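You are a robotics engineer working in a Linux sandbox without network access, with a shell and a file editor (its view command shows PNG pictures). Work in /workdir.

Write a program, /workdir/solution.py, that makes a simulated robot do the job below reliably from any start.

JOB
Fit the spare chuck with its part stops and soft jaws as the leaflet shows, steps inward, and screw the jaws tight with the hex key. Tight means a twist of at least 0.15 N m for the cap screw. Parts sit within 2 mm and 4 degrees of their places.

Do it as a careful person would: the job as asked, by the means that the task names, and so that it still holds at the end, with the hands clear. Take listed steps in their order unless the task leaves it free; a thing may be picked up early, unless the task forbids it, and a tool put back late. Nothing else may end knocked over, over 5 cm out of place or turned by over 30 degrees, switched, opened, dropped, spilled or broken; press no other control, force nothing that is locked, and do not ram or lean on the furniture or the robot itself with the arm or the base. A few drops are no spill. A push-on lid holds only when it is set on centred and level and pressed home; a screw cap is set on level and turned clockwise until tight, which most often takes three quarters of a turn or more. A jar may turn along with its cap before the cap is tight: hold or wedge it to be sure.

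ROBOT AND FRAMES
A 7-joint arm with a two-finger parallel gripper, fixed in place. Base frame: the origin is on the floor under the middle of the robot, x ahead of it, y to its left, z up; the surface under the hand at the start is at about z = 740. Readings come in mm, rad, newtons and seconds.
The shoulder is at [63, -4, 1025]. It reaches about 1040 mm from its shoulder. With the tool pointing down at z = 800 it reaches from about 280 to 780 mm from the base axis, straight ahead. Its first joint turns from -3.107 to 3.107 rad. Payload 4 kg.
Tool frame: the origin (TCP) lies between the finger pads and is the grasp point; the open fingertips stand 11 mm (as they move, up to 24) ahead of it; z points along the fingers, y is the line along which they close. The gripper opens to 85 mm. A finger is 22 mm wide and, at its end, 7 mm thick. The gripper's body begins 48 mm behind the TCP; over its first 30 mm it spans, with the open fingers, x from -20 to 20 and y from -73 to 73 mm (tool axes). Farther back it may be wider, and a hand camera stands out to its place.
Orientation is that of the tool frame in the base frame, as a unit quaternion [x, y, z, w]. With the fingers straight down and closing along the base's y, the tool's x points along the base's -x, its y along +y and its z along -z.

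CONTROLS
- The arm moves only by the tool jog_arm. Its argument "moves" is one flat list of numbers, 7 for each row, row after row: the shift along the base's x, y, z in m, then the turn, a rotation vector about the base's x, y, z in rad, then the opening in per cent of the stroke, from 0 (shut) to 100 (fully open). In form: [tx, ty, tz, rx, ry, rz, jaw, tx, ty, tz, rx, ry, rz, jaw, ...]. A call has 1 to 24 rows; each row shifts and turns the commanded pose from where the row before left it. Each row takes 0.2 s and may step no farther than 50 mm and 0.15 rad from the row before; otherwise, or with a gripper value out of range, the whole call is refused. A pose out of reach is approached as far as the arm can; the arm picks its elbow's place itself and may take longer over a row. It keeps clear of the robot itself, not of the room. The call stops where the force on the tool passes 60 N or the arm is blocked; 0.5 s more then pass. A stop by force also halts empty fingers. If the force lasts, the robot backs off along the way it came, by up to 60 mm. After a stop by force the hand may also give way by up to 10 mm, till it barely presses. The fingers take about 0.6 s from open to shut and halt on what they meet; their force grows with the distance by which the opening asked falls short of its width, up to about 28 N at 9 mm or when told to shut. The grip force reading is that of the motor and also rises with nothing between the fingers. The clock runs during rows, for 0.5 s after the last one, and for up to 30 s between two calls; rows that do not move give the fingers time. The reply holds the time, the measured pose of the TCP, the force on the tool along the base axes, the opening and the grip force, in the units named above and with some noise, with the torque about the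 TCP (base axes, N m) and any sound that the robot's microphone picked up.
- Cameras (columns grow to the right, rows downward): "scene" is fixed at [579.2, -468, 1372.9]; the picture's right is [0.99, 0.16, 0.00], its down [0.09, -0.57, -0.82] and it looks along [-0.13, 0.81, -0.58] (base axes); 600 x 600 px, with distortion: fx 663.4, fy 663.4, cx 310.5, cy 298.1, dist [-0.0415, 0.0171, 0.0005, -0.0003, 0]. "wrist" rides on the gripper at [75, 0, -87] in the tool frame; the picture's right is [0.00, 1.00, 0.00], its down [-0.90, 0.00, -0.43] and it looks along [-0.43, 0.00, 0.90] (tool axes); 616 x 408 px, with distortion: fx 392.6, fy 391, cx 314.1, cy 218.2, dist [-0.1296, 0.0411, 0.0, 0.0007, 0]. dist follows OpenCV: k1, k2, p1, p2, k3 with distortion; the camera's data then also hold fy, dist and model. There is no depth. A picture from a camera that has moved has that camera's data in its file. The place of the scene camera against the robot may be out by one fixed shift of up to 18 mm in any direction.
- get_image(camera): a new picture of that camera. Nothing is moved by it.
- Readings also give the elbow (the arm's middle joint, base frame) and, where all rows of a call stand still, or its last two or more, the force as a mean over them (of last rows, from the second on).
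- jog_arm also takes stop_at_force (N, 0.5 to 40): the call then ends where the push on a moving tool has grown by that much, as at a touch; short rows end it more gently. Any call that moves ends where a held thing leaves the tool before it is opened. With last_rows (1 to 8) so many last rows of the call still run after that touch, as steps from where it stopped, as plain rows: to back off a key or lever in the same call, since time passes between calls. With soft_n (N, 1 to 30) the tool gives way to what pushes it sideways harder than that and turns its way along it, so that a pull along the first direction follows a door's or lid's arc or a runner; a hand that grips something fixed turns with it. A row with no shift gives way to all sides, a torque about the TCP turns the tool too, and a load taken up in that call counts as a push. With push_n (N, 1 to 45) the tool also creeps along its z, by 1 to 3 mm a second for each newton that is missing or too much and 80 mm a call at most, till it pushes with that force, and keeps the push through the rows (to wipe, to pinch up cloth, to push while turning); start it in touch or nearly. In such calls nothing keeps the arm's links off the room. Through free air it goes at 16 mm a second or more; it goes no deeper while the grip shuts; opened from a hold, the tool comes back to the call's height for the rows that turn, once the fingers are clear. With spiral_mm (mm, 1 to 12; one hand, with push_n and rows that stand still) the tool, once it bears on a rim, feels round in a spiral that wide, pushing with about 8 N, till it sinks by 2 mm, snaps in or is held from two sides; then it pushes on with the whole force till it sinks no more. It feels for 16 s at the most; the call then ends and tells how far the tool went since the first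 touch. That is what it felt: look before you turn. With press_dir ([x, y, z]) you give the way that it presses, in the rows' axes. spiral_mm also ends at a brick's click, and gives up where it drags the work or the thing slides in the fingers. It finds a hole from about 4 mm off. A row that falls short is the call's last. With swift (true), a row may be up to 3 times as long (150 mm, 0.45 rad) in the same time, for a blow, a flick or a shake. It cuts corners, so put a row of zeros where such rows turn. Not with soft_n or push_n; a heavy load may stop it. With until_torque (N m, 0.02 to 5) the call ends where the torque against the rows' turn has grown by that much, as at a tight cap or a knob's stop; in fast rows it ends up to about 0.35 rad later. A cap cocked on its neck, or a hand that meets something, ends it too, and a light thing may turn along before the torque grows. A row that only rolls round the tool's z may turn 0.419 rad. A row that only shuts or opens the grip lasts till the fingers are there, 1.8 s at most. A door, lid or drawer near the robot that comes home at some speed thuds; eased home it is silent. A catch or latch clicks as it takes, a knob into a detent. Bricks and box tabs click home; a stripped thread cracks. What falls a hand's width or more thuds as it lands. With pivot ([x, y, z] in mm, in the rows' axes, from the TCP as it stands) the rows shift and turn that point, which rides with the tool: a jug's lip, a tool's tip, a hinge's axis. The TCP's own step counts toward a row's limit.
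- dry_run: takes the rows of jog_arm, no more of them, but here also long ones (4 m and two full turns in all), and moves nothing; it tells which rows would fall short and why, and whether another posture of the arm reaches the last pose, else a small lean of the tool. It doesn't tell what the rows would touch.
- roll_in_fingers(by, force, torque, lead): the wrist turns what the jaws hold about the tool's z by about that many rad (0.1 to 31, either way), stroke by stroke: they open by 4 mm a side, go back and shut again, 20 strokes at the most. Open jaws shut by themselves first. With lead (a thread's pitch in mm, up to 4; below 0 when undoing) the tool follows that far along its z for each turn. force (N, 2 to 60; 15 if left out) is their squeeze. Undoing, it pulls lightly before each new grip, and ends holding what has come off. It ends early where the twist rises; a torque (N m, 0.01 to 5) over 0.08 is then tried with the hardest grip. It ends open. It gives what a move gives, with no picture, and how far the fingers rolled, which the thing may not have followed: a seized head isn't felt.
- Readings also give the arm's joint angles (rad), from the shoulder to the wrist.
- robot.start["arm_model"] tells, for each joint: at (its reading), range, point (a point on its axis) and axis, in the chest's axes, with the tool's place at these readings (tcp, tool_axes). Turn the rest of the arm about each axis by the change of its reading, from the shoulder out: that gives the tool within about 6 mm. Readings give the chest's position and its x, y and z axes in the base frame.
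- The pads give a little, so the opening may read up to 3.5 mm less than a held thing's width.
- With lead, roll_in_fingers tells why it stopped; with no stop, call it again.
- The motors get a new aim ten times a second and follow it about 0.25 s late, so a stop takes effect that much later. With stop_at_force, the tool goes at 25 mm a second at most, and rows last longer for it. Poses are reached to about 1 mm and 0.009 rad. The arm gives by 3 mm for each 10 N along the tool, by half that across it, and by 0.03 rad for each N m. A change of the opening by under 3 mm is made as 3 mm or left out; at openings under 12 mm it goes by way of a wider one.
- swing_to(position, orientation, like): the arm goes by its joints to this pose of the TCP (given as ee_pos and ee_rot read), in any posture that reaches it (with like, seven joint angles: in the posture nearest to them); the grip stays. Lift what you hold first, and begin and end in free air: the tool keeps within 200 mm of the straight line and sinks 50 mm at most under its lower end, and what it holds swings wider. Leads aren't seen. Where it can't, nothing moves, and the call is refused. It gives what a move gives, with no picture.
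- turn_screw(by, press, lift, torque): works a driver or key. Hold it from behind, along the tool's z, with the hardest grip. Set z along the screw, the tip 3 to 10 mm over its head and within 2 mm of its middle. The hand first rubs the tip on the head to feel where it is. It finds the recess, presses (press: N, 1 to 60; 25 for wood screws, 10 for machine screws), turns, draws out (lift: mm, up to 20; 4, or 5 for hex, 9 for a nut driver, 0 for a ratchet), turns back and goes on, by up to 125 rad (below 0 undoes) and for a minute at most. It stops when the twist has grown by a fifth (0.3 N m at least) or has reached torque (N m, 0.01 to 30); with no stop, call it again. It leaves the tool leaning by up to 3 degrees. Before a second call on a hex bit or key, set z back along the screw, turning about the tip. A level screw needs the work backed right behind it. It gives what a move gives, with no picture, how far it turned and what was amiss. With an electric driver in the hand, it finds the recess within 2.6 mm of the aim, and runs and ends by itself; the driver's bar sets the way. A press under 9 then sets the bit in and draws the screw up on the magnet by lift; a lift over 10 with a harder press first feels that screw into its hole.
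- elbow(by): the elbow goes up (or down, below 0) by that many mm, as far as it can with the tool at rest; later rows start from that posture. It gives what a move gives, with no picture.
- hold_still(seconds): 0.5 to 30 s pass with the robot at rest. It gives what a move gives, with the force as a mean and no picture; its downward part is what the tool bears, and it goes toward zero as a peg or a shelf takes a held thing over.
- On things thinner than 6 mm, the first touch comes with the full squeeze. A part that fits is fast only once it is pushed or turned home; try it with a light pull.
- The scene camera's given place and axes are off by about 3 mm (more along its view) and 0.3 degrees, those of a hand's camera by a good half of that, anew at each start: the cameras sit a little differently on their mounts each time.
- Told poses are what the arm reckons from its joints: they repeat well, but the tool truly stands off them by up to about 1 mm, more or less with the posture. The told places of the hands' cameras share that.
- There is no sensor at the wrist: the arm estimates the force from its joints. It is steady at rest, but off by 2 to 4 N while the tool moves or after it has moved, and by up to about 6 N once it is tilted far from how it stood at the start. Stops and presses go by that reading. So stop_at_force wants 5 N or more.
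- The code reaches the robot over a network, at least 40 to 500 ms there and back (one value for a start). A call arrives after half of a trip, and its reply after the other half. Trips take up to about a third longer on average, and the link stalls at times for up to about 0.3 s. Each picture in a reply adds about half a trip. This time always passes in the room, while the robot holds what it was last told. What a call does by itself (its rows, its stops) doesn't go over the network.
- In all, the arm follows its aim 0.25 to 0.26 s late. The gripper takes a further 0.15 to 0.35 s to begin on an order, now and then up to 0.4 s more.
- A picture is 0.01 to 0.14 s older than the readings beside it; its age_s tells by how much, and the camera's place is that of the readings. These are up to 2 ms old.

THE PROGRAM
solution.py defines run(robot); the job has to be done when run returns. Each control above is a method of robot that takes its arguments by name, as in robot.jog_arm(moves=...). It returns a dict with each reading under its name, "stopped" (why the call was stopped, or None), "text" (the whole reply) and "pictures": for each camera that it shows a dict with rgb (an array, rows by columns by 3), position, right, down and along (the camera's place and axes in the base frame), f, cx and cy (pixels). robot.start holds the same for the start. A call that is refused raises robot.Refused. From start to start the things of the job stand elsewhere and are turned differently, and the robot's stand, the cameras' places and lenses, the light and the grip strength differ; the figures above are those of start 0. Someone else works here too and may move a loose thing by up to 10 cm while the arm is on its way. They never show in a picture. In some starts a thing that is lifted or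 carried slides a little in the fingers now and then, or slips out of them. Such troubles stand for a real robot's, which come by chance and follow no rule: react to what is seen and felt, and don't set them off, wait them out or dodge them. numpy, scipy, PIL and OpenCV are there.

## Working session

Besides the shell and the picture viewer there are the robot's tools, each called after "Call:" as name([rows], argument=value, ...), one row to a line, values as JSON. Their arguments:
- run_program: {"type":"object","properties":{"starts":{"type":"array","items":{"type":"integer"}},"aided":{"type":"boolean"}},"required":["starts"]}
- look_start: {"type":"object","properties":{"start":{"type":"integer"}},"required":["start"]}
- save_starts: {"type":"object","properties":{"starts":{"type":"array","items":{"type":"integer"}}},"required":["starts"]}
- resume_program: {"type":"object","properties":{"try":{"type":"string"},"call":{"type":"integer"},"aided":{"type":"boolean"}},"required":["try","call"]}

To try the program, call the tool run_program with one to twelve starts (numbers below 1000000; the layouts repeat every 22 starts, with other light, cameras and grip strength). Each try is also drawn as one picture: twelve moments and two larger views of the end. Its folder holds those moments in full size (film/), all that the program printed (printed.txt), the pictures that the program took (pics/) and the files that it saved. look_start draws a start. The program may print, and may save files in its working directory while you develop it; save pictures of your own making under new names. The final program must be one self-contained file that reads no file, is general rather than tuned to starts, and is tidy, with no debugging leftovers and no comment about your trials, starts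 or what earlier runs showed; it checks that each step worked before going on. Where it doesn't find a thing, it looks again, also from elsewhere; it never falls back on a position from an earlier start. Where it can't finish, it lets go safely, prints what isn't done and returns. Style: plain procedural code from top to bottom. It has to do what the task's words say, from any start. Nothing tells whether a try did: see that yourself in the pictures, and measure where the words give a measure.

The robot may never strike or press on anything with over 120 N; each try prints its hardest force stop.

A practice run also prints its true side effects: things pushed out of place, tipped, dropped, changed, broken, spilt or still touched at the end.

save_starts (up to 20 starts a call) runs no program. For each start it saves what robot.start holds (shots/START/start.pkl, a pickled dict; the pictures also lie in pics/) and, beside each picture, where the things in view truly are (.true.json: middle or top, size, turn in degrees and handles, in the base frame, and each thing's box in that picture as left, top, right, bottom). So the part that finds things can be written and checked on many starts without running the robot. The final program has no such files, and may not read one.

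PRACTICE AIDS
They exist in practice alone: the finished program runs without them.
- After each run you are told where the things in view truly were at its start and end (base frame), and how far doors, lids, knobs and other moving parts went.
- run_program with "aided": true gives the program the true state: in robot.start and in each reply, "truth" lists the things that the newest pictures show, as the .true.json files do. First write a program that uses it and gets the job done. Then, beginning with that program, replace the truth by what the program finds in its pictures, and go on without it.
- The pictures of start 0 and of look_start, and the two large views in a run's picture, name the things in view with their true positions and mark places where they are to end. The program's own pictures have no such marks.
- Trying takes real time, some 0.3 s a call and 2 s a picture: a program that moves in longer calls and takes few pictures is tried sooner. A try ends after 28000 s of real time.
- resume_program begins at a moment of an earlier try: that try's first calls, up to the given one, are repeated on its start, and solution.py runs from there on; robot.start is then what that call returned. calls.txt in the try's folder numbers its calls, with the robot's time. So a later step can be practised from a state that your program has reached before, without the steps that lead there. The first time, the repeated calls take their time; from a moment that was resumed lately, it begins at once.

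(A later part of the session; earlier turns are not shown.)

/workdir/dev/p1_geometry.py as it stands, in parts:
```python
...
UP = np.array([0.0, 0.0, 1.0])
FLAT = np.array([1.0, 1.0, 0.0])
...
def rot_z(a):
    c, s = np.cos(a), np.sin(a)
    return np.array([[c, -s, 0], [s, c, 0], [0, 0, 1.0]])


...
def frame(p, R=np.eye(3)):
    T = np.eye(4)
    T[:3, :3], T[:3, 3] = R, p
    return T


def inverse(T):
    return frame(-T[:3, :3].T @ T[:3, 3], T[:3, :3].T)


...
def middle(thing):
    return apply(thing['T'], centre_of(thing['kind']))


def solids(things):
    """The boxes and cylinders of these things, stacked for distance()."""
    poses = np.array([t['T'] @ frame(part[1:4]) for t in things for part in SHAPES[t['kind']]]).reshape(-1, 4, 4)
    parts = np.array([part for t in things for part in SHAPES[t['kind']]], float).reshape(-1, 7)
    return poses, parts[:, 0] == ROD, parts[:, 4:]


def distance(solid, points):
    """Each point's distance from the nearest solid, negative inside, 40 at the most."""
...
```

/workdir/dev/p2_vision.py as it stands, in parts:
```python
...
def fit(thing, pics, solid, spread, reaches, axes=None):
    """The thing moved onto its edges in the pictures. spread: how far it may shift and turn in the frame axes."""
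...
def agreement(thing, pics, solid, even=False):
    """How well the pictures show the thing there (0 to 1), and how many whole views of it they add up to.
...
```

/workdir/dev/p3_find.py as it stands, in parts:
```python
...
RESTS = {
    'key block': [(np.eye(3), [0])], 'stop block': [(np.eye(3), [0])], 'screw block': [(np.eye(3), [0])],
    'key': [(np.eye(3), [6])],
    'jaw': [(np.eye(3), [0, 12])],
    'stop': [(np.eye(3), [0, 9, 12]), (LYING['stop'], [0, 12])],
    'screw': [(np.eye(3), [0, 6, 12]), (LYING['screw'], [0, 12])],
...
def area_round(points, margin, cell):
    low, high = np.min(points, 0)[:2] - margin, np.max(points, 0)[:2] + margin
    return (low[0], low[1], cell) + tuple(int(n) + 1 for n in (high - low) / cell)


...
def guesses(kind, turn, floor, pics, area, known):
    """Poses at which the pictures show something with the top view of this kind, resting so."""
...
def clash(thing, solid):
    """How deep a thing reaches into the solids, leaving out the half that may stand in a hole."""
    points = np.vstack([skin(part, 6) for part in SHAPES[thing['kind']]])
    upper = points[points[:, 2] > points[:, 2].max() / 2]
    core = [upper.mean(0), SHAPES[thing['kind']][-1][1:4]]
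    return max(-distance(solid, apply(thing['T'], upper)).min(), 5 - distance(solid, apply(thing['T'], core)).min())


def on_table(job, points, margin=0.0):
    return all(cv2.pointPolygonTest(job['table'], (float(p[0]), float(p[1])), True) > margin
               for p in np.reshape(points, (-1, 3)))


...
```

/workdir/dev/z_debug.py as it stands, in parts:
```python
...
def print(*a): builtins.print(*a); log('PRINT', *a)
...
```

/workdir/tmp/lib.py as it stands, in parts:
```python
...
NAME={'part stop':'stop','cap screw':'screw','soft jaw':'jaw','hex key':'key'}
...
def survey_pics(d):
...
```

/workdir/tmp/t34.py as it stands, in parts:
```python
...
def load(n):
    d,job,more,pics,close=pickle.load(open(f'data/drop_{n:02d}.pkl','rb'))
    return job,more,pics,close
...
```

View /workdir/tmp/a.png

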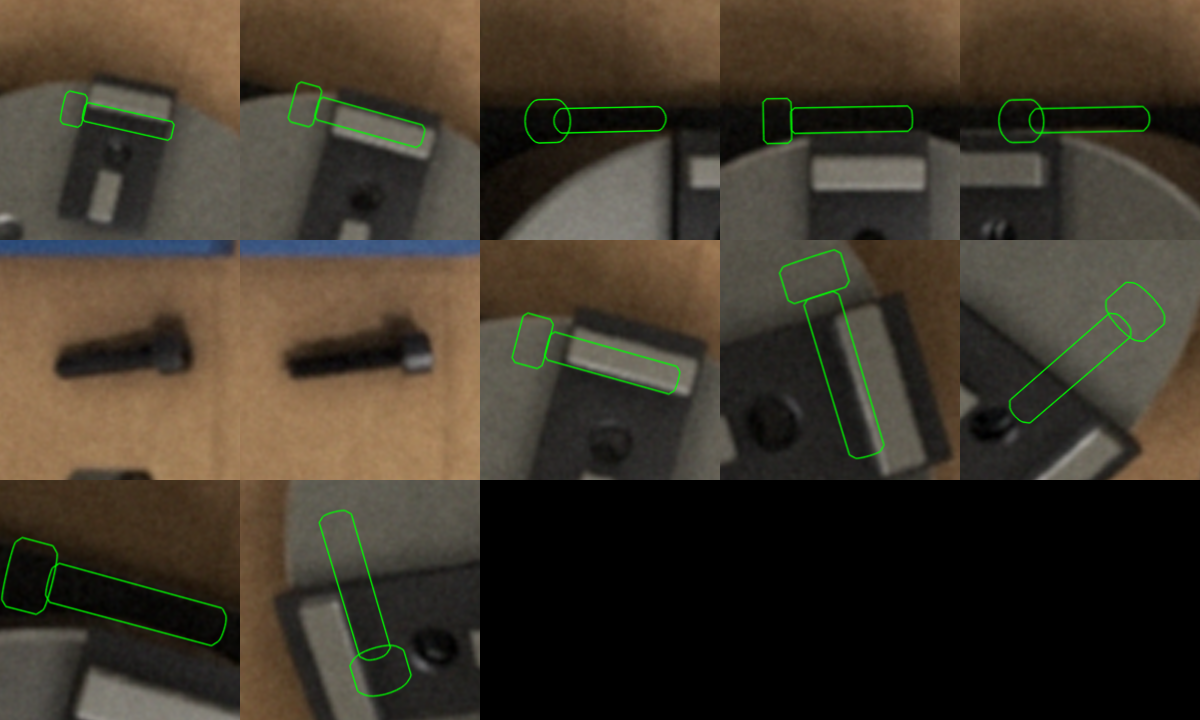

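```bash
cd /workdir; cat > tmp/t71.py <<'E'
exec(open('/workdir/tmp/lib.py').read())
out=[]
for d in sorted(glob.glob('runs/045_*')+glob.glob('runs/031_*')+glob.glob('runs/028_*')+glob.glob('runs/027_*'))[int(sys.argv[1])::2]:
    try: job,pics=survey_pics(d)
    except Exception as e: print(d,e); continue
    use=pics[2:13]
    truth={}
    for p in pics:
        for u in p['truth'] or []: truth[(u['name'],tuple(np.round(np.array(u['centre'])/8)))]=u
    known=[t for t in job['things'] if t['kind'] not in ('screw','stop','wall')]
    area=area_round(job['table'][:,0],0,1.5); solid=solids(known)
    for kind in ('stop','screw'):
        real=[np.array(u['centre']) for u in truth.values() if NAME.get(u['name'])==kind]
        anyreal=[np.array(u['centre']) for u in truth.values() if NAME.get(u['name']) in ('stop','screw')]
        for turn,floors in RESTS[kind]:
            for floor in floors:
                for t in guesses(kind,turn,job['top']+floor,use,area,known):
                    foot=middle(t)*FLAT+(job['top']+floor)*UP
                    if not (floor==0 or distance(solid,foot[None])[0]<6) or not on_table(job,foot) or clash(t,solid)>6: continue
                    for flip in ([0,1] if abs(turn[2,2])<0.5 else [0]):
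                        c=frame(middle(t)); t1=dict(t,T=c@frame(0,rot_z(np.pi*flip))@inverse(c)@t['T'])
                        t2=fit(t1,use,solid,[4,4,0,0,0,0.15],(6,4,3)); s,v=agreement(t2,use,solid); e,_=agreement(t2,use,solid,True)
                        k=min(1,0.4+0.4*v); m=middle(t2)
                        dr=[np.linalg.norm(m-r) for r in real]
                        out.append(dict(d=d[5:],kind=kind,flip=flip,floor=floor,s=s*k,e=e*k,v=v,m=m,clash=clash(t2,solid),real=tuple(real[np.argmin(dr)]) if dr and min(dr)<6 else None,near=min(np.linalg.norm(m-r) for r in anyreal)))
pickle.dump(out,open(f'tmp/t71_{sys.argv[1]}.pkl','wb'))
E
(OMP_NUM_THREADS=1 python tmp/t71.py 0 & OMP_NUM_THREADS=1 python tmp/t71.py 1; wait); cat > tmp/t72.py <<'E'
import pickle,numpy as np
np.set_printoptions(suppress=True,precision=2,linewidth=200)
o=pickle.load(open('tmp/t71_0.pkl','rb'))+pickle.load(open('tmp/t71_1.pkl','rb'))
for kind in ('stop','screw'):
  for key in 'se':
    for flips in ((0,),(0,1)):
        best={}
        for r in o:
            if r['kind']==kind and r['real'] and r['flip'] in flips: best[(r['d'],r['real'])]=max(best.get((r['d'],r['real']),0),r[key])
        ph={}
        for r in o:
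            if r['kind']==kind and r['near']>25 and r['clash']<2.5 and r['flip'] in flips: ph[r['d']]=max(ph.get(r['d'],0),r[key])
        print(kind,key,flips,len(best),'real low',np.sort(list(best.values()))[:8],'phantom high',np.sort(list(ph.values()))[::-1][:6])
E
python tmp/t72.py
```

```text
stop s (0,) 120 real low [0.66 0.69 0.76 0.77 0.78 0.8  0.8  0.84] phantom high [0.64 0.59 0.57 0.55 0.53 0.52]
stop s (0, 1) 120 real low [0.66 0.69 0.76 0.77 0.78 0.8  0.8  0.84] phantom high [0.64 0.59 0.57 0.55 0.53 0.52]
stop e (0,) 120 real low [0.59 0.62 0.7  0.72 0.76 0.77 0.79 0.8 ] phantom high [0.56 0.52 0.51 0.5  0.48 0.48]
stop e (0, 1) 120 real low [0.59 0.62 0.7  0.72 0.76 0.77 0.79 0.8 ] phantom high [0.56 0.53 0.52 0.52 0.51 0.5 ]
screw s (0,) 120 real low [0.47 0.72 0.72 0.72 0.75 0.75 0.78 0.78] phantom high [0.64 0.64 0.64 0.63 0.61 0.61]
screw s (0, 1) 120 real low [0.47 0.72 0.72 0.72 0.75 0.75 0.78 0.78] phantom high [0.64 0.64 0.64 0.63 0.61 0.61]
screw e (0,) 120 real low [0.55 0.66 0.71 0.73 0.74 0.74 0.75 0.77] phantom high [0.58 0.58 0.57 0.56 0.55 0.54]
screw e (0, 1) 120 real low [0.55 0.66 0.71 0.73 0.74 0.74 0.75 0.77] phantom high [0.58 0.58 0.57 0.56 0.55 0.54]
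```

```bash
cd /workdir && ls && wc -l dev/* && cat mk.sh && cat dev/p0_head* dev/p1_geometry*
```

```text
__pycache__
data
dev
final.py
lg.sh
mk.sh
pics
runs
shots
solution.py
start0
tmp
    56 dev/base.py
    27 dev/kin0.py
    13 dev/p0_head.py
   198 dev/p1_geometry.py
   322 dev/p2_vision.py
   162 dev/p3_find.py
   139 dev/p3_tumble.py
   213 dev/p4_arm.py
    72 dev/p5_survey.py
   232 dev/p6_plan.py
   386 dev/p7_handle.py
   109 dev/p8_screw.py
   116 dev/p9_job.py
    31 dev/vis.py
    54 dev/z_debug.py
  2130 total
#!/bin/sh
cat dev/p*_*.py dev/z_debug.py $1 > solution.py; python -m py_compile solution.py
"""Fit the spare chuck: part stops, soft jaws (steps inward), cap screws, then tighten with the hex key.

Lengths are in mm and angles in rad. A pose is a 4 x 4 matrix in the base frame. A thing is a dict
with its kind and its pose T. The dict `job` carries the robot and all that is known of the table.
"""
from functools import lru_cache
from itertools import product

import cv2
import numpy as np
from scipy.optimize import linear_sum_assignment
from scipy.spatial.transform import Rotation


# ---------------------------------------------------------------- geometry

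UP = np.array([0.0, 0.0, 1.0])
FLAT = np.array([1.0, 1.0, 0.0])


def unit(v):
    return v / np.maximum(np.linalg.norm(v, axis=-1, keepdims=True), 1e-9)


def wrap(a):
    return (a + np.pi) % (2 * np.pi) - np.pi


def ramp(x, low, high):
    return np.clip((x - low) / (high - low), 0, 1)


def heading(a):
    return np.array([np.cos(a), np.sin(a), 0.0])


def bearing(v):
    return np.arctan2(v[1], v[0])


def rot_y(a):
    c, s = np.cos(a), np.sin(a)
    return np.array([[c, 0, s], [0, 1.0, 0], [-s, 0, c]])


def rot_z(a):
    c, s = np.cos(a), np.sin(a)
    return np.array([[c, -s, 0], [s, c, 0], [0, 0, 1.0]])


def rot(vector):
    return cv2.Rodrigues(np.array(vector, float))[0]


def rot_vector(R):
    return Rotation.from_matrix(R).as_rotvec()


def turn_between(a, b):
    return rot_vector(b[:3, :3] @ a[:3, :3].T)


def frame(p, R=np.eye(3)):
    T = np.eye(4)
    T[:3, :3], T[:3, 3] = R, p
    return T


def inverse(T):
    return frame(-T[:3, :3].T @ T[:3, 3], T[:3, :3].T)


def apply(T, points):
    return np.asarray(points, float) @ T[:3, :3].T + T[:3, 3]


def shifted(T, by):
    return frame(T[:3, 3] + by, T[:3, :3])


def backed(T, by):
    return shifted(T, -by * T[:3, 2])


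def apart(a, b):
    """The level distance between two poses."""
    return np.linalg.norm(a[:2, 3] - b[:2, 3])


def apart_in_space(a, b):
    return np.linalg.norm(a[:3, 3] - b[:3, 3])


def unlike(a, b, lever):
    """The distance between two poses, with their turn counted at the end of a lever that long."""
    return apart_in_space(a, b) + lever * np.linalg.norm(turn_between(a, b))


def hand_axes(yaw, lean=0.0):
    """The tool pointing down with its x along yaw, its tip then swung toward that way by lean."""
    return rot_z(yaw) @ np.diag([1.0, -1.0, -1.0]) @ rot_y(lean)


def adjust(misses, spread, noise, start=0.0):
    """Robust least squares for small corrections that are expected within spread of zero."""
    spread = np.array(spread, float)
    x = start / spread
    slope = (np.array([misses(x * spread + step) for step in 0.01 * np.diag(spread)]) - misses(x * spread)).T * 100
    for _ in range(4):
        miss = misses(x * spread)
        weight = 0.15 / (noise ** 2 + miss ** 2)
        x -= np.linalg.solve(slope.T @ (weight[:, None] * slope) + np.eye(len(x)), slope.T @ (weight * miss) + x)
    return x * spread


# ---------------------------------------------------------------- shapes

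# A shape's parts are (form, middle x y z, half size x y z). Stops, screws and the key have their
# origin at the tip, a jaw has its step toward -x, the chuck has its origin on its face.
BOX, ROD, ROUNDED = range(3)
SHAPES = {
    'stop': [(ROD, 0, 0, 6.5, 4.9, 4.9, 6.5), (ROD, 0, 0, 27, 7.9, 7.9, 14)],
    'screw': [(ROD, 0, 0, 17.5, 3.7, 3.7, 17.5), (ROD, 0, 0, 39, 6.5, 6.5, 4)],
    'jaw': [(BOX, -21.5, 0, 10, 6.5, 13, 10), (BOX, 6.5, 0, 15, 21.5, 13, 15)],
    'key': [(ROD, 0, 0, 38, 3.45, 3.0, 38), (ROUNDED, 0, 0, 85.5, 34.4, 7.7, 9.5)],
    'key block': [(BOX, 0, 0, 23, 36, 36, 23)],
    'stop block': [(BOX, 0, 0, 11, 66, 20, 11)],
    'screw block': [(BOX, 0, 0, 13, 66, 20, 13)],
    'chuck': [(ROD, 0, 0, -24.5, 80, 80, 24.5), (BOX, 0, 0, -55, 88, 88, 6), (BOX, 0, 0, -54, 12, 109, 7)],
    'master jaw': [(BOX, 52.5, 0, 2.5, 26.5, 15, 2.5), (BOX, 35.5, 0, 7, 8.2, 3.7, 1.5), (BOX, 70, 0, 7, 3.7, 14, 1.5)],
    'leaflet': [(BOX, 50, 0, 152, 50, 212, 152)],
    'wall': [(BOX, 100, 0, 500, 100, 1500, 500)],
    'hand': [(BOX, 0, 0, -68, 22, 48, 22), (ROD, 0, 0, -115, 44, 44, 35), (ROD, 0, 0, -255, 52, 52, 105),
             (BOX, -43, 0, -97, 14, 19, 26), (BOX, 79, 0, -94, 22, 17, 19), (BOX, 50, 0, -145, 35, 51, 38)],
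}
# How the corners of each form are cut back: not at all, by a chamfer, by a round.
INSETS = {BOX: np.zeros((1, 3)), ROD: np.array([[1, 1, 0], [0, 0, 1]]),
          ROUNDED: 4 - 4 * unit(np.array(list(np.ndindex(3, 3, 3)))[1:])}
CHUCK_HEIGHT, RECESS = 61.0, (ROD, 0, 0, -18, 18.5, 18.5, 2)
THIRDS = [frame([0, 0, 0], rot_z(k * 2 * np.pi / 3)) for k in range(3)]


@lru_cache(maxsize=None)
def corners(part):
    """Points whose convex hull is that part."""
    turns = np.arange(24) * np.pi / 12
    ring = np.c_[np.cos(turns), np.sin(turns)] if part[0] == ROD else np.array([[1, 1], [-1, 1], [-1, -1], [1, -1]])
    ends = np.vstack([np.c_[ring, np.full(len(ring), z)] for z in (-1, 1)])
    return (ends[:, None] * (part[4:] - INSETS[part[0]])).reshape(-1, 3) + part[1:4]


def all_corners(kind):
    return np.vstack([corners(part) for part in SHAPES[kind]])


@lru_cache(maxsize=None)
def centre_of(kind):
    return (all_corners(kind).min(0) + all_corners(kind).max(0)) / 2


def middle(thing):
    return apply(thing['T'], centre_of(thing['kind']))


def solids(things):
    """The boxes and cylinders of these things, stacked for distance()."""
    poses = np.array([t['T'] @ frame(part[1:4]) for t in things for part in SHAPES[t['kind']]]).reshape(-1, 4, 4)
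    parts = np.array([part for t in things for part in SHAPES[t['kind']]], float).reshape(-1, 7)
    return poses, parts[:, 0] == ROD, parts[:, 4:]


def distance(solid, points):
    """Each point's distance from the nearest solid, negative inside, 40 at the most."""
    poses, is_round, half = solid
    points = np.ascontiguousarray(points.T)
    extent = (np.abs(poses[:, :3, :3]) @ half[:, :, None])[..., 0]
    near = (np.maximum(points.min(1) - poses[:, :3, 3], poses[:, :3, 3] - points.max(1)) - extent).max(1) < 40
    nearest = np.full(points.shape[1], 40.0)
    for T, rod, (a, b, c) in zip(poses[near], is_round[near], half[near]):
        x, y, z = np.abs(T[:3, :3].T @ (points - T[:3, 3:]))
        x, y, z = (np.sqrt(x * x + y * y) - a, -np.inf, z - c) if rod else (x - a, y - b, z - c)
        outside = np.sqrt(np.maximum(x, 0) ** 2 + np.maximum(y, 0) ** 2 + np.maximum(z, 0) ** 2)
        nearest = np.minimum(nearest, outside + np.minimum(np.maximum(np.maximum(x, y), z), 0))
    return nearest


@lru_cache(maxsize=None)
def skin(part, spacing):
    """Points all over the surface of a box or cylinder."""
    half = np.array(part[4:], float)
    grid = np.meshgrid(*[np.linspace(-1, 1, int(2 * h / spacing) + 2) for h in half])
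    points = np.stack(grid, -1).reshape(-1, 3)
    points = points[np.abs(points).max(1) > 0.999]
    if part[0] == ROD:
        points[:, :2] = unit(points[:, :2]) * np.abs(points[:, :2]).max(1, keepdims=True)
    return points * half + part[1:4]


def finger_tip(opening):
    """How far the fingertips stand ahead of the TCP."""
    return np.sqrt(57.15 ** 2 - (opening / 2 - 5.8) ** 2) - 32.85


def finger_parts(opening):
    """The fingers and their links as boxes in the tool frame."""
    tip = finger_tip(opening)
    # half width, from and to outward of the pad's face, from and to behind the tip
    boxes = [(11, 0, 7.6, 0, 38), (9, 7.5, 14.5, 9, 39), (12, 14, 22, 31, 44),
             (14, 14, 33, 42, 70 + tip), (19.5, 1, 14, 38, 70 + tip)]
    return [(BOX, 0, side * (opening + y0 + y1) / 2, tip - (z0 + z1) / 2, x, (y1 - y0) / 2, (z1 - z0) / 2)
            for side in (1, -1) for x, y0, y1, z0, z1 in boxes]
```

```bash
cd /workdir && cat dev/p2_vision* dev/p3_find*
```

```text
# ---------------------------------------------------------------- pictures

MOUNT = frame([75, 0, -87], np.array([[0, -0.9023, -0.4311], [1, 0, 0], [0, -0.4311, 0.9023]]))
LAYER_SCALE = 4096
# For each colour: the layers in which its outline is sought, with the weights of a rise and a fall outward.
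CONTRASTS = {'black': [('grey', 1, 0.8)], 'bright': [('tan', 1, 0), ('grey', 0.3, 0.6)],
             'red': [('unred', 1, 0)], 'blue': [('tan', 1, 0), ('grey', 1, 1)]}
COLOURS = {'stop': ('black', 'black'), 'screw': ('black', 'black'), 'jaw': ('bright', 'bright'),
           'key': ('black', 'red'), 'key block': ('blue',), 'stop block': ('blue',), 'screw block': ('blue',)}


def project(pic, points, pose=None):
    pose = pic['pose'] if pose is None else pose
    q = (points - pose[:3, 3]) @ pose[:3, :3]
    depth = np.maximum(q[..., 2], 1.0)
    x, y = np.clip(q[..., 0] / depth, -3, 3), np.clip(q[..., 1] / depth, -3, 3)
    k1, k2, p1, p2, k3 = pic['dist']
    r2 = np.minimum(x * x + y * y, 1.5)
    bend = 1 + r2 * (k1 + r2 * (k2 + r2 * k3))
    bent = [x * bend + 2 * p1 * x * y + p2 * (r2 + 2 * x * x), y * bend + p1 * (r2 + 2 * y * y) + 2 * p2 * x * y]
    return np.stack(bent, -1) * pic['focus'] + pic['centre']


def sample(layer, uv):
    if uv.size == 0:
        return np.zeros(uv.shape[:-1])
    grid = uv.astype(np.float32).reshape(len(uv), -1, 2)
    return cv2.remap(layer, grid, None, cv2.INTER_LINEAR).reshape(uv.shape[:-1]) / np.float32(LAYER_SCALE)


def blur(layer, sigma):
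    return cv2.GaussianBlur(layer, (0, 0), sigma)


def paint_hull(layer, uv, value):
    cv2.fillConvexPoly(layer, cv2.convexHull(np.round(uv * 16).astype(np.int32)), value, shift=4)


def develop(shot, trim=np.eye(4), opening=None):
    """A camera's picture with its pose and lens, and colour layers measured against the bare table."""
    u, _, vt = np.linalg.svd(np.c_[shot['right'], shot['down'], shot['along']])
    told = frame(shot['position'], u @ vt)
    pic = {'told': told, 'pose': told @ trim, 'focus': np.array([shot['f'], shot.get('fy', shot['f'])]),
           'centre': np.array([shot['cx'], shot['cy']]), 'dist': shot.get('dist', [0] * 5)}
    rgb = np.asarray(shot['rgb'], np.float32)
    clear = np.zeros(rgb.shape[:2], np.float32)
    clear[3:-3, 3:-3] = 1
    if opening is not None:
        for part in finger_parts(opening):
            paint_hull(clear, project(pic, corners(part), MOUNT @ trim), 0)
        clear = cv2.erode(clear, np.ones((7, 7)))
    soft = blur(rgb, 0.7)
    logs, light = np.log(soft + 6), np.log(soft.mean(2) + 6)
    warm, rosy = logs[..., 0] - logs[..., 2], logs[..., 0] - logs[..., 1]
    wood = (warm > 0.3) & (warm < 0.9) & (rosy > 0.08) & (rosy < 0.45) & (light > 4)
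    usual = [np.median(a[wood]) for a in (light, warm, rosy)] if wood.sum() > 2000 else [4.95, 0.5, 0.22]
    shade, warm, rosy = light - usual[0], warm - usual[1], rosy - usual[2]
    level = np.exp(usual[0])
    cold, dark = ramp(-warm, 0.15, 0.33), ramp(-shade, 0.65, 1.05)
    blue, red = ramp(-warm, 0.8, 1.05), ramp(rosy, 0.25, 0.5)
    plain = (1 - blue) * (1 - red)
    layers = {'open': clear, 'shade': shade, 'warm': warm, 'grey': rgb.mean(2) / level, 'blue': blue, 'red': red,
              'tan': (soft[..., 0] * np.exp(-usual[1]) - soft[..., 2]) / level * 1.5,
              'unred': (soft[..., 1] - soft[..., 0] * np.exp(-usual[2])) / level,
              'wood': (1 - cold) * (1 - dark) * plain * clear,
              'black': np.maximum(cold, dark) * plain * ramp(-shade, -0.1, 0.3) * clear,
              'bright': cold * plain * ramp(shade, -0.7, -0.35),
              'handle': cv2.dilate(blur(red, 1.0), np.ones((3, 3)))}
    return dict(pic, **{name: (layer * LAYER_SCALE).astype(np.int16) for name, layer in layers.items()})


def trace(pic, contrasts, uv, normals, reach):
    """The steepest step along each normal within reach pixels: its offset and its height."""
    steps = np.arange(-reach - 1, reach + 1.01, 0.5)
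    spots = uv[:, None] + steps[:, None] * normals[:, None]
    side = (normals @ [[0, 1], [-1, 0]])[:, None]
    rise = 0
    for layer, up, down in contrasts:
        profile = sum(sample(pic[layer], spots + k * side) for k in (-1, 0, 1)) / 3
        change = profile[:, 2:] - profile[:, :-2]
        rise = rise + np.maximum(up * change, -down * change)
    k = (rise * (1 - 0.4 * (steps[1:-1] / reach) ** 2))[:, 1:-1].argmax(1) + 1
    before, peak, after = (rise[np.arange(len(k)), k + i] for i in (-1, 0, 1))
    fraction = np.clip(0.25 * (before - after) / np.minimum(before - 2 * peak + after, -1e-6), -0.5, 0.5)
    return steps[k + 1] + fraction, peak


def in_sight(pic, points, solid):
    """Which points lie in the picture, with neither a finger nor one of these solids before them."""
    if len(points) == 0:
        return np.zeros(0, bool)
    ways = unit(pic['pose'][:3, 3] - points)[:, None] * np.r_[4:40:4, 40:110:9][:, None] + points[:, None]
    blocked = distance(solid, ways.reshape(-1, 3)).reshape(len(points), -1).min(1) < 0.8
    return (sample(pic['open'], project(pic, points)) > 0.99) & ~blocked


def outline(pic, thing):
    """For each part, points on the thing's outline (of a box: on its upper face) and their outward normals."""
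    hulls = []
    for part in SHAPES[thing['kind']]:
        points = apply(thing['T'], corners(part))
        if part[0] == BOX:
            points = points[np.argsort(points[:, 2])[4:]]
        uv = project(pic, points)
        rim = cv2.convexHull(uv.astype(np.float32), clockwise=False, returnPoints=False).ravel()
        sides = np.roll(uv[rim], -1, 0) - uv[rim]
        hulls.append((points[rim], uv[rim], np.linalg.norm(sides, axis=1), unit(sides) @ [[0, -1], [1, 0]]))
    found = []
    for i, (points, uv, lengths, normals) in enumerate(hulls):
        ends = np.cumsum(lengths)
        along = np.arange(1.0, ends[-1], max(2.0, ends[-1] / 120))
        k = np.searchsorted(ends, along)
        back = ((ends[k] - along) / lengths[k])[:, None]
        spots = points[k] * back + np.roll(points, -1, 0)[k] * (1 - back)
        keep = np.full(len(spots), True)
        for _, other, _, out in hulls[:i] + hulls[i + 1:]:
            keep &= ((project(pic, spots)[:, None] - other) * out).sum(2).max(1) > 1.0
        found.append((spots[keep], normals[k][keep]))
    return found


def edges(pic, thing, solid, reach):
    """A thing's visible edge points and what the picture shows at them."""
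    if thing['kind'] == 'chuck':
        return chuck_marks(pic, thing['T'], solid, reach)
    rows, total = [], 0
    for (points, normals), colour in zip(outline(pic, thing), COLOURS[thing['kind']]):
        seen = in_sight(pic, points, solid)
        if colour != 'red':
            seen &= sample(pic['handle'], project(pic, points)) < 0.5
        points, normals, total = points[seen], normals[seen], total + len(seen)
        uv = project(pic, points)
        offset, rise = trace(pic, CONTRASTS[colour], uv, normals, reach)
        side = np.round(np.arctan2(*normals.T) / (np.pi / 2)).astype(int) % 4
        rows.append((points, normals, uv + offset[:, None] * normals, offset, rise,
                     sample(pic[colour], uv - 2.5 * normals), 1 / np.maximum(np.bincount(side, minlength=4), 6)[side]))
    mark = dict(zip(('points', 'normals', 'uv', 'offset', 'rise', 'filled', 'rarity'), map(np.concatenate, zip(*rows))))
    return dict(mark, pic=pic, share=len(mark['points']) / max(total, 1))


def edge_misses(mark, points, pose=None):
    good = mark['rise'] > 0.035
    return ((project(mark['pic'], points[good], pose) - mark['uv'][good]) * mark['normals'][good]).sum(1)


def fit(thing, pics, solid, spread, reaches, axes=None):
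    """The thing moved onto its edges in the pictures. spread: how far it may shift and turn in the frame axes."""
    axes = frame(middle(thing)) if axes is None else axes
    first, change = thing['T'], np.zeros(6)

    def pose(x):
        return axes @ frame(x[:3], rot(x[3:])) @ inverse(axes) @ first

    for reach in reaches:
        marks = [edges(pic, thing, solid, reach) for pic in pics]
        undo = inverse(thing['T'])

        def misses(x):
            return np.concatenate([edge_misses(mark, apply(pose(x) @ undo, mark['points'])) for mark in marks])

        change = adjust(misses, np.array(spread) + 1e-6, max(reach / 5, 0.5), change)
        thing = dict(thing, T=pose(change))
    return thing


def agreement(thing, pics, solid, even=False):
    """How well the pictures show the thing there (0 to 1), and how many whole views of it they add up to.
    With even, a short end counts as much as a long side."""
    marks = [edges(pic, thing, solid, 3) for pic in pics]
    offset, rise, filled = (np.concatenate([m[name] for m in marks]) for name in ('offset', 'rise', 'filled'))
    if len(offset) == 0:
        return 0.0, 0.0
    hits = ramp(rise, 0.02, 0.06) * ramp(-np.abs(offset), -2.0, -0.8)
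    hit = np.average(hits, weights=np.concatenate([m['rarity'] for m in marks]) if even else None)
    return float(hit * ramp(filled.mean(), 0.2, 0.75)), sum(mark['share'] for mark in marks)


# ---------------------------------------------------------------- the chuck and the hand camera

def plan_grid(pic, area, z):
    """Where the cells of a level map at height z lie in the picture. area: x0, y0, cell size, columns, rows."""
    x0, y0, cell, columns, rows = area
    x, y = np.meshgrid(*[start + cell * np.arange(n, dtype=np.float32) for start, n in ((x0, columns), (y0, rows))])
    points = np.dstack([x, y, np.full(x.shape, z)]).astype(np.float32)
    return project(pic, points, pic['pose'].astype(np.float32)).astype(np.float32)


def peaks(score_at, turns, area, least, radius, most):
    """The best local maxima over the maps that score_at gives for these turns, as (score, x, y, turn)."""
    x0, y0, cell, columns, rows = area
    best, which = np.zeros((2, rows, columns), np.float32)
    for turn in turns:
        score = score_at(turn)
        which[score > best] = turn
        best = np.maximum(best, score)
    top = (best >= cv2.dilate(best, np.ones((2 * int(radius / cell) + 1,) * 2))) & (best > least)
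    return sorted(((best[j, i], x0 + i * cell, y0 + j * cell, float(which[j, i])) for j, i in np.argwhere(top)),
                  reverse=True)[:most]


def chuck_guesses(pic, z):
    """Poses at which the picture shows something like a bright face with three dark bars, the best first."""
    area = (-600.0, -1000.0, 2.5, 680, 800)
    uv = plan_grid(pic, area, z)
    seen = sample(pic['open'], uv) > 0.99
    if not seen.any():
        return []
    view = sample(pic['shade'], uv)
    view[~seen] = view[seen].mean()
    x, y = np.meshgrid(*[np.arange(-31, 32) * 2.5] * 2)
    ring = ((np.hypot(x, y) < 74) & (np.hypot(x, y) > 20)).astype(np.float32)
    ring /= ring.sum()
    contrast = np.sqrt(np.maximum(cv2.filter2D(view ** 2, -1, ring) - cv2.filter2D(view, -1, ring) ** 2, 0) + 0.01)

    def score_at(turn):
        face = np.ones(x.shape)
        for a in turn + np.arange(3) * 2 * np.pi / 3:
            u, w = x * np.cos(a) + y * np.sin(a), np.abs(y * np.cos(a) - x * np.sin(a))
            face[((u > 26) & (w < 14.5)) | (np.hypot(u + 35, w) < 5)] = 0
            face[((u > 27) & (u < 44) & (w < 4)) | ((u > 66) & (w < 14))] = 0.6
        face -= (face * ring).sum()
        return cv2.filter2D(view, -1, face * ring / np.sqrt((face ** 2 * ring).sum())) / contrast * seen

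    return [frame([px, py, z], rot_z(turn))
            for _, px, py, turn in peaks(score_at, np.radians(np.arange(0, 120, 6)), area, 0.35, 75, 4)]


def straight(a, b, out, count, sign):
    """Edge model rows: point, direction along, direction outward, and whether outside is brighter."""
    share = (np.arange(count)[:, None] + 0.5) / count
    rest = np.r_[unit(np.subtract(b, a, dtype=float)), out, sign]
    return np.c_[np.array(a) * (1 - share) + np.array(b) * share, np.tile(rest, (count, 1))]


def rectangle(x0, x1, y, z, counts, sign):
    return np.vstack([straight([x0 + 1.5, s * y, z], [x1 - 1.5, s * y, z], [0, s, 0], counts[0], sign) for s in (1, -1)]
                     + [straight([x, 1.5 - y, z], [x, y - 1.5, z], [s, 0, 0], counts[1], sign)
                        for x, s in ((x0, -1), (x1, 1))])


def arc(x, radius, z, turns, sign):
    out = np.c_[np.cos(turns), np.sin(turns), 0 * turns]
    return np.c_[out * radius + [x, 0, z], np.cross(UP, out), out, np.full(len(turns), sign)]


def chuck_edges():
    master = rectangle(26, 79, 15, 5.06, (16, 8), 1)
    third = np.vstack([arc(0, 80.1, -1.2, np.radians(np.linspace(20, 100, 24)), -1),
                       arc(-35.06, 5.26, -0.5, np.arange(12) * np.pi / 6, 1), master[master[:, 0] < 66],
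                       rectangle(27.4, 43.75, 3.73, 8.5, (7, 3), -1), rectangle(66.4, 73.85, 13.8, 8.5, (3, 12), -1)])
    return np.vstack([np.c_[third[:, :9] @ np.kron(np.eye(3), T[:3, :3].T), third[:, 9]] for T in THIRDS])


def open_finger_edges():
    x, tip, y, outer = 9.6, 9.6, 41.9, 50.2
    return np.vstack([row for s in (1, -1) for row in (
        straight([-8, s * y, tip], [8, s * y, tip], [0, 0, 1], 10, 1),
        straight([-x, s * y, tip - 3], [-x, s * y, tip - 25], [-1, 0, 0], 12, 1),
        straight([x, s * (y + 1.5), tip], [x, s * (outer - 1.5), tip], [0, 0, 1], 5, 1),
        straight([x, s * outer, tip - 2], [x, s * outer, tip - 9], [0, s, 0], 5, 1))])


def model_marks(pic, model, T, reach, pose=None):
    """What the picture shows at the rows of an edge model that stands at T."""
    points = apply(T, model[:, :3])
    uv = project(pic, points, pose)
    along, out = (project(pic, points + 0.2 * model[:, k:k + 3] @ T[:3, :3].T, pose) - uv for k in (3, 6))
    normals = unit(along) @ [[0, 1], [-1, 0]]
    normals *= np.sign((normals * out).sum(1) * model[:, 9])[:, None]
    offset, rise = trace(pic, [('grey', 1, 0)], uv, normals, reach)
    return {'pic': pic, 'points': points, 'normals': normals, 'uv': uv + offset[:, None] * normals,
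            'offset': offset, 'rise': rise, 'filled': np.ones(len(uv)), 'share': min(len(uv) / 100, 1)}


def chuck_marks(pic, chuck, solid, reach):
    """The chuck's edges whose side walls are hidden from the camera, and the rims of its holes."""
    model = chuck_edges()
    away = ((apply(inverse(chuck), pic['pose'][:3, 3]) - model[:, :3]) * model[:, 6:9]).sum(1) < 0
    usable = (away | (model[:, 2] == -0.5)) & in_sight(pic, apply(chuck, model[:, :3]), solid)
    return model_marks(pic, model[usable], chuck, reach)


def calibrate(chuck, trim, pics, reaches):
    """The chuck's pose and the hand camera's offset on its mount that best suit these pictures,
    which were taken with the fingers wide open."""
    for reach in reaches:
        for pic in pics:
            pic['pose'] = pic['told'] @ trim
        faces = [chuck_marks(pic, chuck, solids([]), reach) for pic in pics]
        fingers = [model_marks(pic, open_finger_edges(), np.eye(4), max(reach, 4), MOUNT @ trim) for pic in pics]
        start = np.r_[0, 0, 0, 0, trim[:3, 3], rot_vector(trim[:3, :3])]

        def poses(x):
            return chuck @ frame(x[:3], rot_z(x[3])), frame(x[4:7], rot(x[7:]))

        def misses(x):
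            T, offset = poses(x)
            motion = T @ inverse(chuck)
            return np.concatenate([edge_misses(m, apply(motion, m['points']), m['pic']['told'] @ offset) for m in faces]
                                  + [edge_misses(m, m['points'], MOUNT @ offset) for m in fingers])

        chuck, trim = poses(adjust(misses, [20, 20, 10, 0.1] + [1.5] * 3 + [0.002] * 3, max(reach / 4, 0.6), start))
    for pic in pics:
        pic['pose'] = pic['told'] @ trim
    return chuck, trim


def chuck_agreement(pic, chuck):
    mark = chuck_marks(pic, chuck, solids([]), 3)
    return ((mark['rise'] > 0.05) & (np.abs(mark['offset']) < 1.2)).sum() / max(len(mark['rise']), 100)


def square_to_plate(chuck, pics):
    """The chuck's pose turned by thirds so that its y runs through the lugs of its black plate."""
    spots = [(x, y, -49) for x in (-76, 76) for y in (-76, 76)] + [(x, y, -52) for x in (-8, 8) for y in (-102, 102)]

    def blackness(T):
        return sum(sample(pic['black'], project(pic, apply(T, spots))).sum() for pic in pics)

    return max((chuck @ third for third in THIRDS), key=blackness)


# ---------------------------------------------------------------- finding the things on the table

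LYING = {'stop': rot_y(np.pi / 2), 'screw': rot_y(np.radians(85.0)), 'key': rot_y(np.radians(86.5)) @ rot_z(np.pi / 2)}
ON_SIDE = rot([np.pi / 2, 0, 0])
# How each kind may rest: its turn, and the heights above the table of what it may rest on.
RESTS = {
    'key block': [(np.eye(3), [0])], 'stop block': [(np.eye(3), [0])], 'screw block': [(np.eye(3), [0])],
    'key': [(np.eye(3), [6])],
    'jaw': [(np.eye(3), [0, 12])],
    'stop': [(np.eye(3), [0, 9, 12]), (LYING['stop'], [0, 12])],
    'screw': [(np.eye(3), [0, 6, 12]), (LYING['screw'], [0, 12])],
}
BLOCKS = ['key block', 'stop block', 'screw block']
COUNTS = {'key block': 1, 'stop block': 1, 'screw block': 1, 'key': 1, 'jaw': 3, 'stop': 3, 'screw': 3}


def resting(kind, turn, spot):
    """A thing turned so, with its middle over the spot and its lowest point at the spot's height."""
    points = all_corners(kind) @ turn.T
    centre = (points.min(0) + points.max(0)) / 2
    return {'kind': kind, 'T': frame(spot - [centre[0], centre[1], points[:, 2].min()], turn)}


def area_round(points, margin, cell):
    low, high = np.min(points, 0)[:2] - margin, np.max(points, 0)[:2] + margin
    return (low[0], low[1], cell) + tuple(int(n) + 1 for n in (high - low) / cell)


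def edge_field(layers, floor):
    """Edge directions as doubled angles (complex), with a length near 1 on any clear edge."""
    slopes = [cv2.Scharr(a, -1, 1, 0) / 32 + 1j * cv2.Scharr(a, -1, 0, 1) / 32 for a in layers]
    return sum(g * g for g in slopes) / (sum(np.abs(g) ** 2 for g in slopes) + floor ** 2)


def plan_maps(pics, area, z, filling, known):
    """Edges and filling of the level plane at height z as the pictures show them on average."""
    field, filled, count = 0, 0, 0
    for pic in pics:
        clear = pic['open'].copy()
        for thing in known:
            for part in SHAPES[thing['kind']]:
                points = apply(thing['T'], corners(part))
                if points[:, 2].max() > z + 2 and thing['kind'] != 'leaflet':
                    paint_hull(clear, project(pic, np.maximum(points, [-np.inf, -np.inf, z])), 0)
        uv = plan_grid(pic, area, z)
        seen = (sample(clear, uv) > 0.99).astype(np.float32)
        field = field + seen * edge_field([sample(pic['shade'], uv), 1.3 * sample(pic['warm'], uv)], 0.05)
        filled, count = filled + seen * sample(pic[filling], uv), count + seen
    return field / np.maximum(count, 1.3), filled / np.maximum(count, 1.3)


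def stencil(thing, cell, size):
    """A thing seen from straight above, on a small map centred on the origin."""
    mask = np.zeros((4 * size, 4 * size), np.float32)
    for part in SHAPES[thing['kind']]:
        paint_hull(mask, apply(thing['T'], corners(part))[:, :2] * 4 / cell + 2 * size - 0.5, 1)
    return cv2.resize(mask, (size, size), interpolation=cv2.INTER_AREA)


def guesses(kind, turn, floor, pics, area, known):
    """Poses at which the pictures show something with the top view of this kind, resting so."""
    points = apply(resting(kind, turn, floor * UP)['T'], all_corners(kind))
    lying = kind in LYING and abs(turn[2, 2]) < 0.5
    height = points[:, 2].mean() if lying else points[:, 2].max()
    field, filled = plan_maps(pics, area, height, COLOURS[kind][-1], known)
    size = 2 * int(np.hypot(*points[:, :2].T).max() / area[2]) + 7

    def score_at(yaw):
        mask = stencil(resting(kind, rot_z(yaw) @ turn, floor * UP), area[2], size)
        rim = edge_field([blur(mask, 0.7)], 0.3)
        edged = cv2.filter2D(field.real, -1, rim.real) + cv2.filter2D(field.imag, -1, rim.imag)
        return np.maximum(edged, 0) / np.abs(rim).sum() * cv2.filter2D(filled, -1, mask / mask.sum())

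    yaws = np.arange(36 if lying else 1 if kind in ('stop', 'screw') else 18) * np.pi / 18
    return [resting(kind, rot_z(yaw + flip) @ turn, np.array([x, y, floor]))
            for _, x, y, yaw in peaks(score_at, yaws, area, 0.13, 8, 2 * COUNTS[kind] + 2)
            for flip in ([0, np.pi] if kind == 'jaw' else [0])]


def clash(thing, solid):
    """How deep a thing reaches into the solids, leaving out the half that may stand in a hole."""
    points = np.vstack([skin(part, 6) for part in SHAPES[thing['kind']]])
    upper = points[points[:, 2] > points[:, 2].max() / 2]
    core = [upper.mean(0), SHAPES[thing['kind']][-1][1:4]]
    return max(-distance(solid, apply(thing['T'], upper)).min(), 5 - distance(solid, apply(thing['T'], core)).min())


def on_table(job, points, margin=0.0):
    return all(cv2.pointPolygonTest(job['table'], (float(p[0]), float(p[1])), True) > margin
               for p in np.reshape(points, (-1, 3)))


def find(job, pics, kinds, area, known, rests=RESTS):
    """The things of these kinds that the pictures show in the area, besides the known ones."""
    solid = solids(known)
    seen = []
    for kind in kinds:
        for turn, floors in rests[kind]:
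            for floor in floors:
                for thing in guesses(kind, turn, job['top'] + floor, pics, area, known):
                    foot = middle(thing) * FLAT + (job['top'] + floor) * UP
                    borne = floor == 0 or kind == 'key' or distance(solid, foot[None])[0] < 6
                    if not borne or not on_table(job, foot) or clash(thing, solid) > 6:
                        continue
                    tilt = 0.03 if kind == 'key' else 0
                    thing = fit(thing, pics, solid, [4, 4, 0, tilt, tilt, 0.15], (6, 4, 3))
                    score, views = agreement(thing, pics, solid)
                    seen.append(dict(thing, score=score * min(1.0, 0.4 + 0.4 * views)))
    found = []
    for thing in sorted(seen, key=lambda t: -t['score']):
        count = sum(other['kind'] == thing['kind'] for other in known + found)
        if thing['score'] > 0.45 and count < COUNTS[thing['kind']] and clash(thing, solids(known + found)) < 2.5:
            found.append(thing)
    return found


def table_outline(pics, chuck, top):
    """The outline of the wooden top that the chuck stands on, as far as the pictures show it."""
    area = x0, y0, cell, _, _ = area_round([chuck[:3, 3]], 800, 5.0)
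    grids = [(pic, plan_grid(pic, area, top)) for pic in pics]
    wood = sum(sample(pic['wood'], uv) for pic, uv in grids)
    wood /= np.maximum(sum(sample(pic['open'], uv) for pic, uv in grids), 0.9)
    solid = cv2.morphologyEx((wood > 0.6).astype(np.uint8), cv2.MORPH_OPEN, np.ones((5, 5)))
    _, labels = cv2.connectedComponents(solid)
    middle_cell = int(800 / cell)
    near = labels[middle_cell - 40:middle_cell + 40, middle_cell - 40:middle_cell + 40]
    spots = np.argwhere(np.isin(labels, near[near > 0]))[:, ::-1]
    return cv2.convexHull((spots * cell + [x0, y0]).astype(np.float32))


def find_leaflet(pics, chuck, top):
    """A list with the leaflet's board, which leans back from a straight lower edge behind the chuck."""
    area = area_round([apply(chuck, [230, 0, 0])], 500, 4.0)
    grids = [(pic, plan_grid(pic, area, top)) for pic in pics]
    wood = np.max([sample(pic['wood'], uv) for pic, uv in grids], 0)
    board = np.max([sample(pic['open'], uv) for pic, uv in grids], 0) * (1 - 2 * wood)
    x, y = np.meshgrid(*[np.arange(-65, 66) * 4.0] * 2)

    def score_at(yaw):
        u, w = x * np.cos(yaw) + y * np.sin(yaw), np.abs(y * np.cos(yaw) - x * np.sin(yaw))
        band = ((np.abs(u) < 20) & (w < 240)) * np.where((u > 0) & (w < 210), 1.0, -1.0)
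        score = np.minimum(*[cv2.filter2D(board, -1, band * side / side.sum()) for side in (band > 0, band < 0)])
        return (score + cv2.filter2D(board, -1, band / np.abs(band).sum())) / 2

    yaws = bearing(chuck[:3, 0]) + np.radians(np.arange(-30, 31, 2))
    poses = [frame([px, py, top], rot_z(yaw) @ rot_y(0.52))
             for _, px, py, yaw in peaks(score_at, yaws, area, 0.3, 60, 6)]
    return [{'kind': 'leaflet', 'T': T} for T in poses if 80 < apply(inverse(chuck), T[:3, 3])[0] < 380][:1]


def chuck_things(chuck):
    return [{'kind': 'chuck', 'T': chuck}] + [{'kind': 'master jaw', 'T': chuck @ third} for third in THIRDS]


def find_all(job, pics, known, points, margin):
    """All loose things within the margin of these points: the large ones first, as they hide the small ones."""
    found = []
    for kinds, cell in ((BLOCKS, 3.0), (['key', 'jaw'], 2.0), (['stop', 'screw'], 1.5)):
        found += find(job, pics, kinds, area_round(points, margin, cell), known + found)
    return found
```

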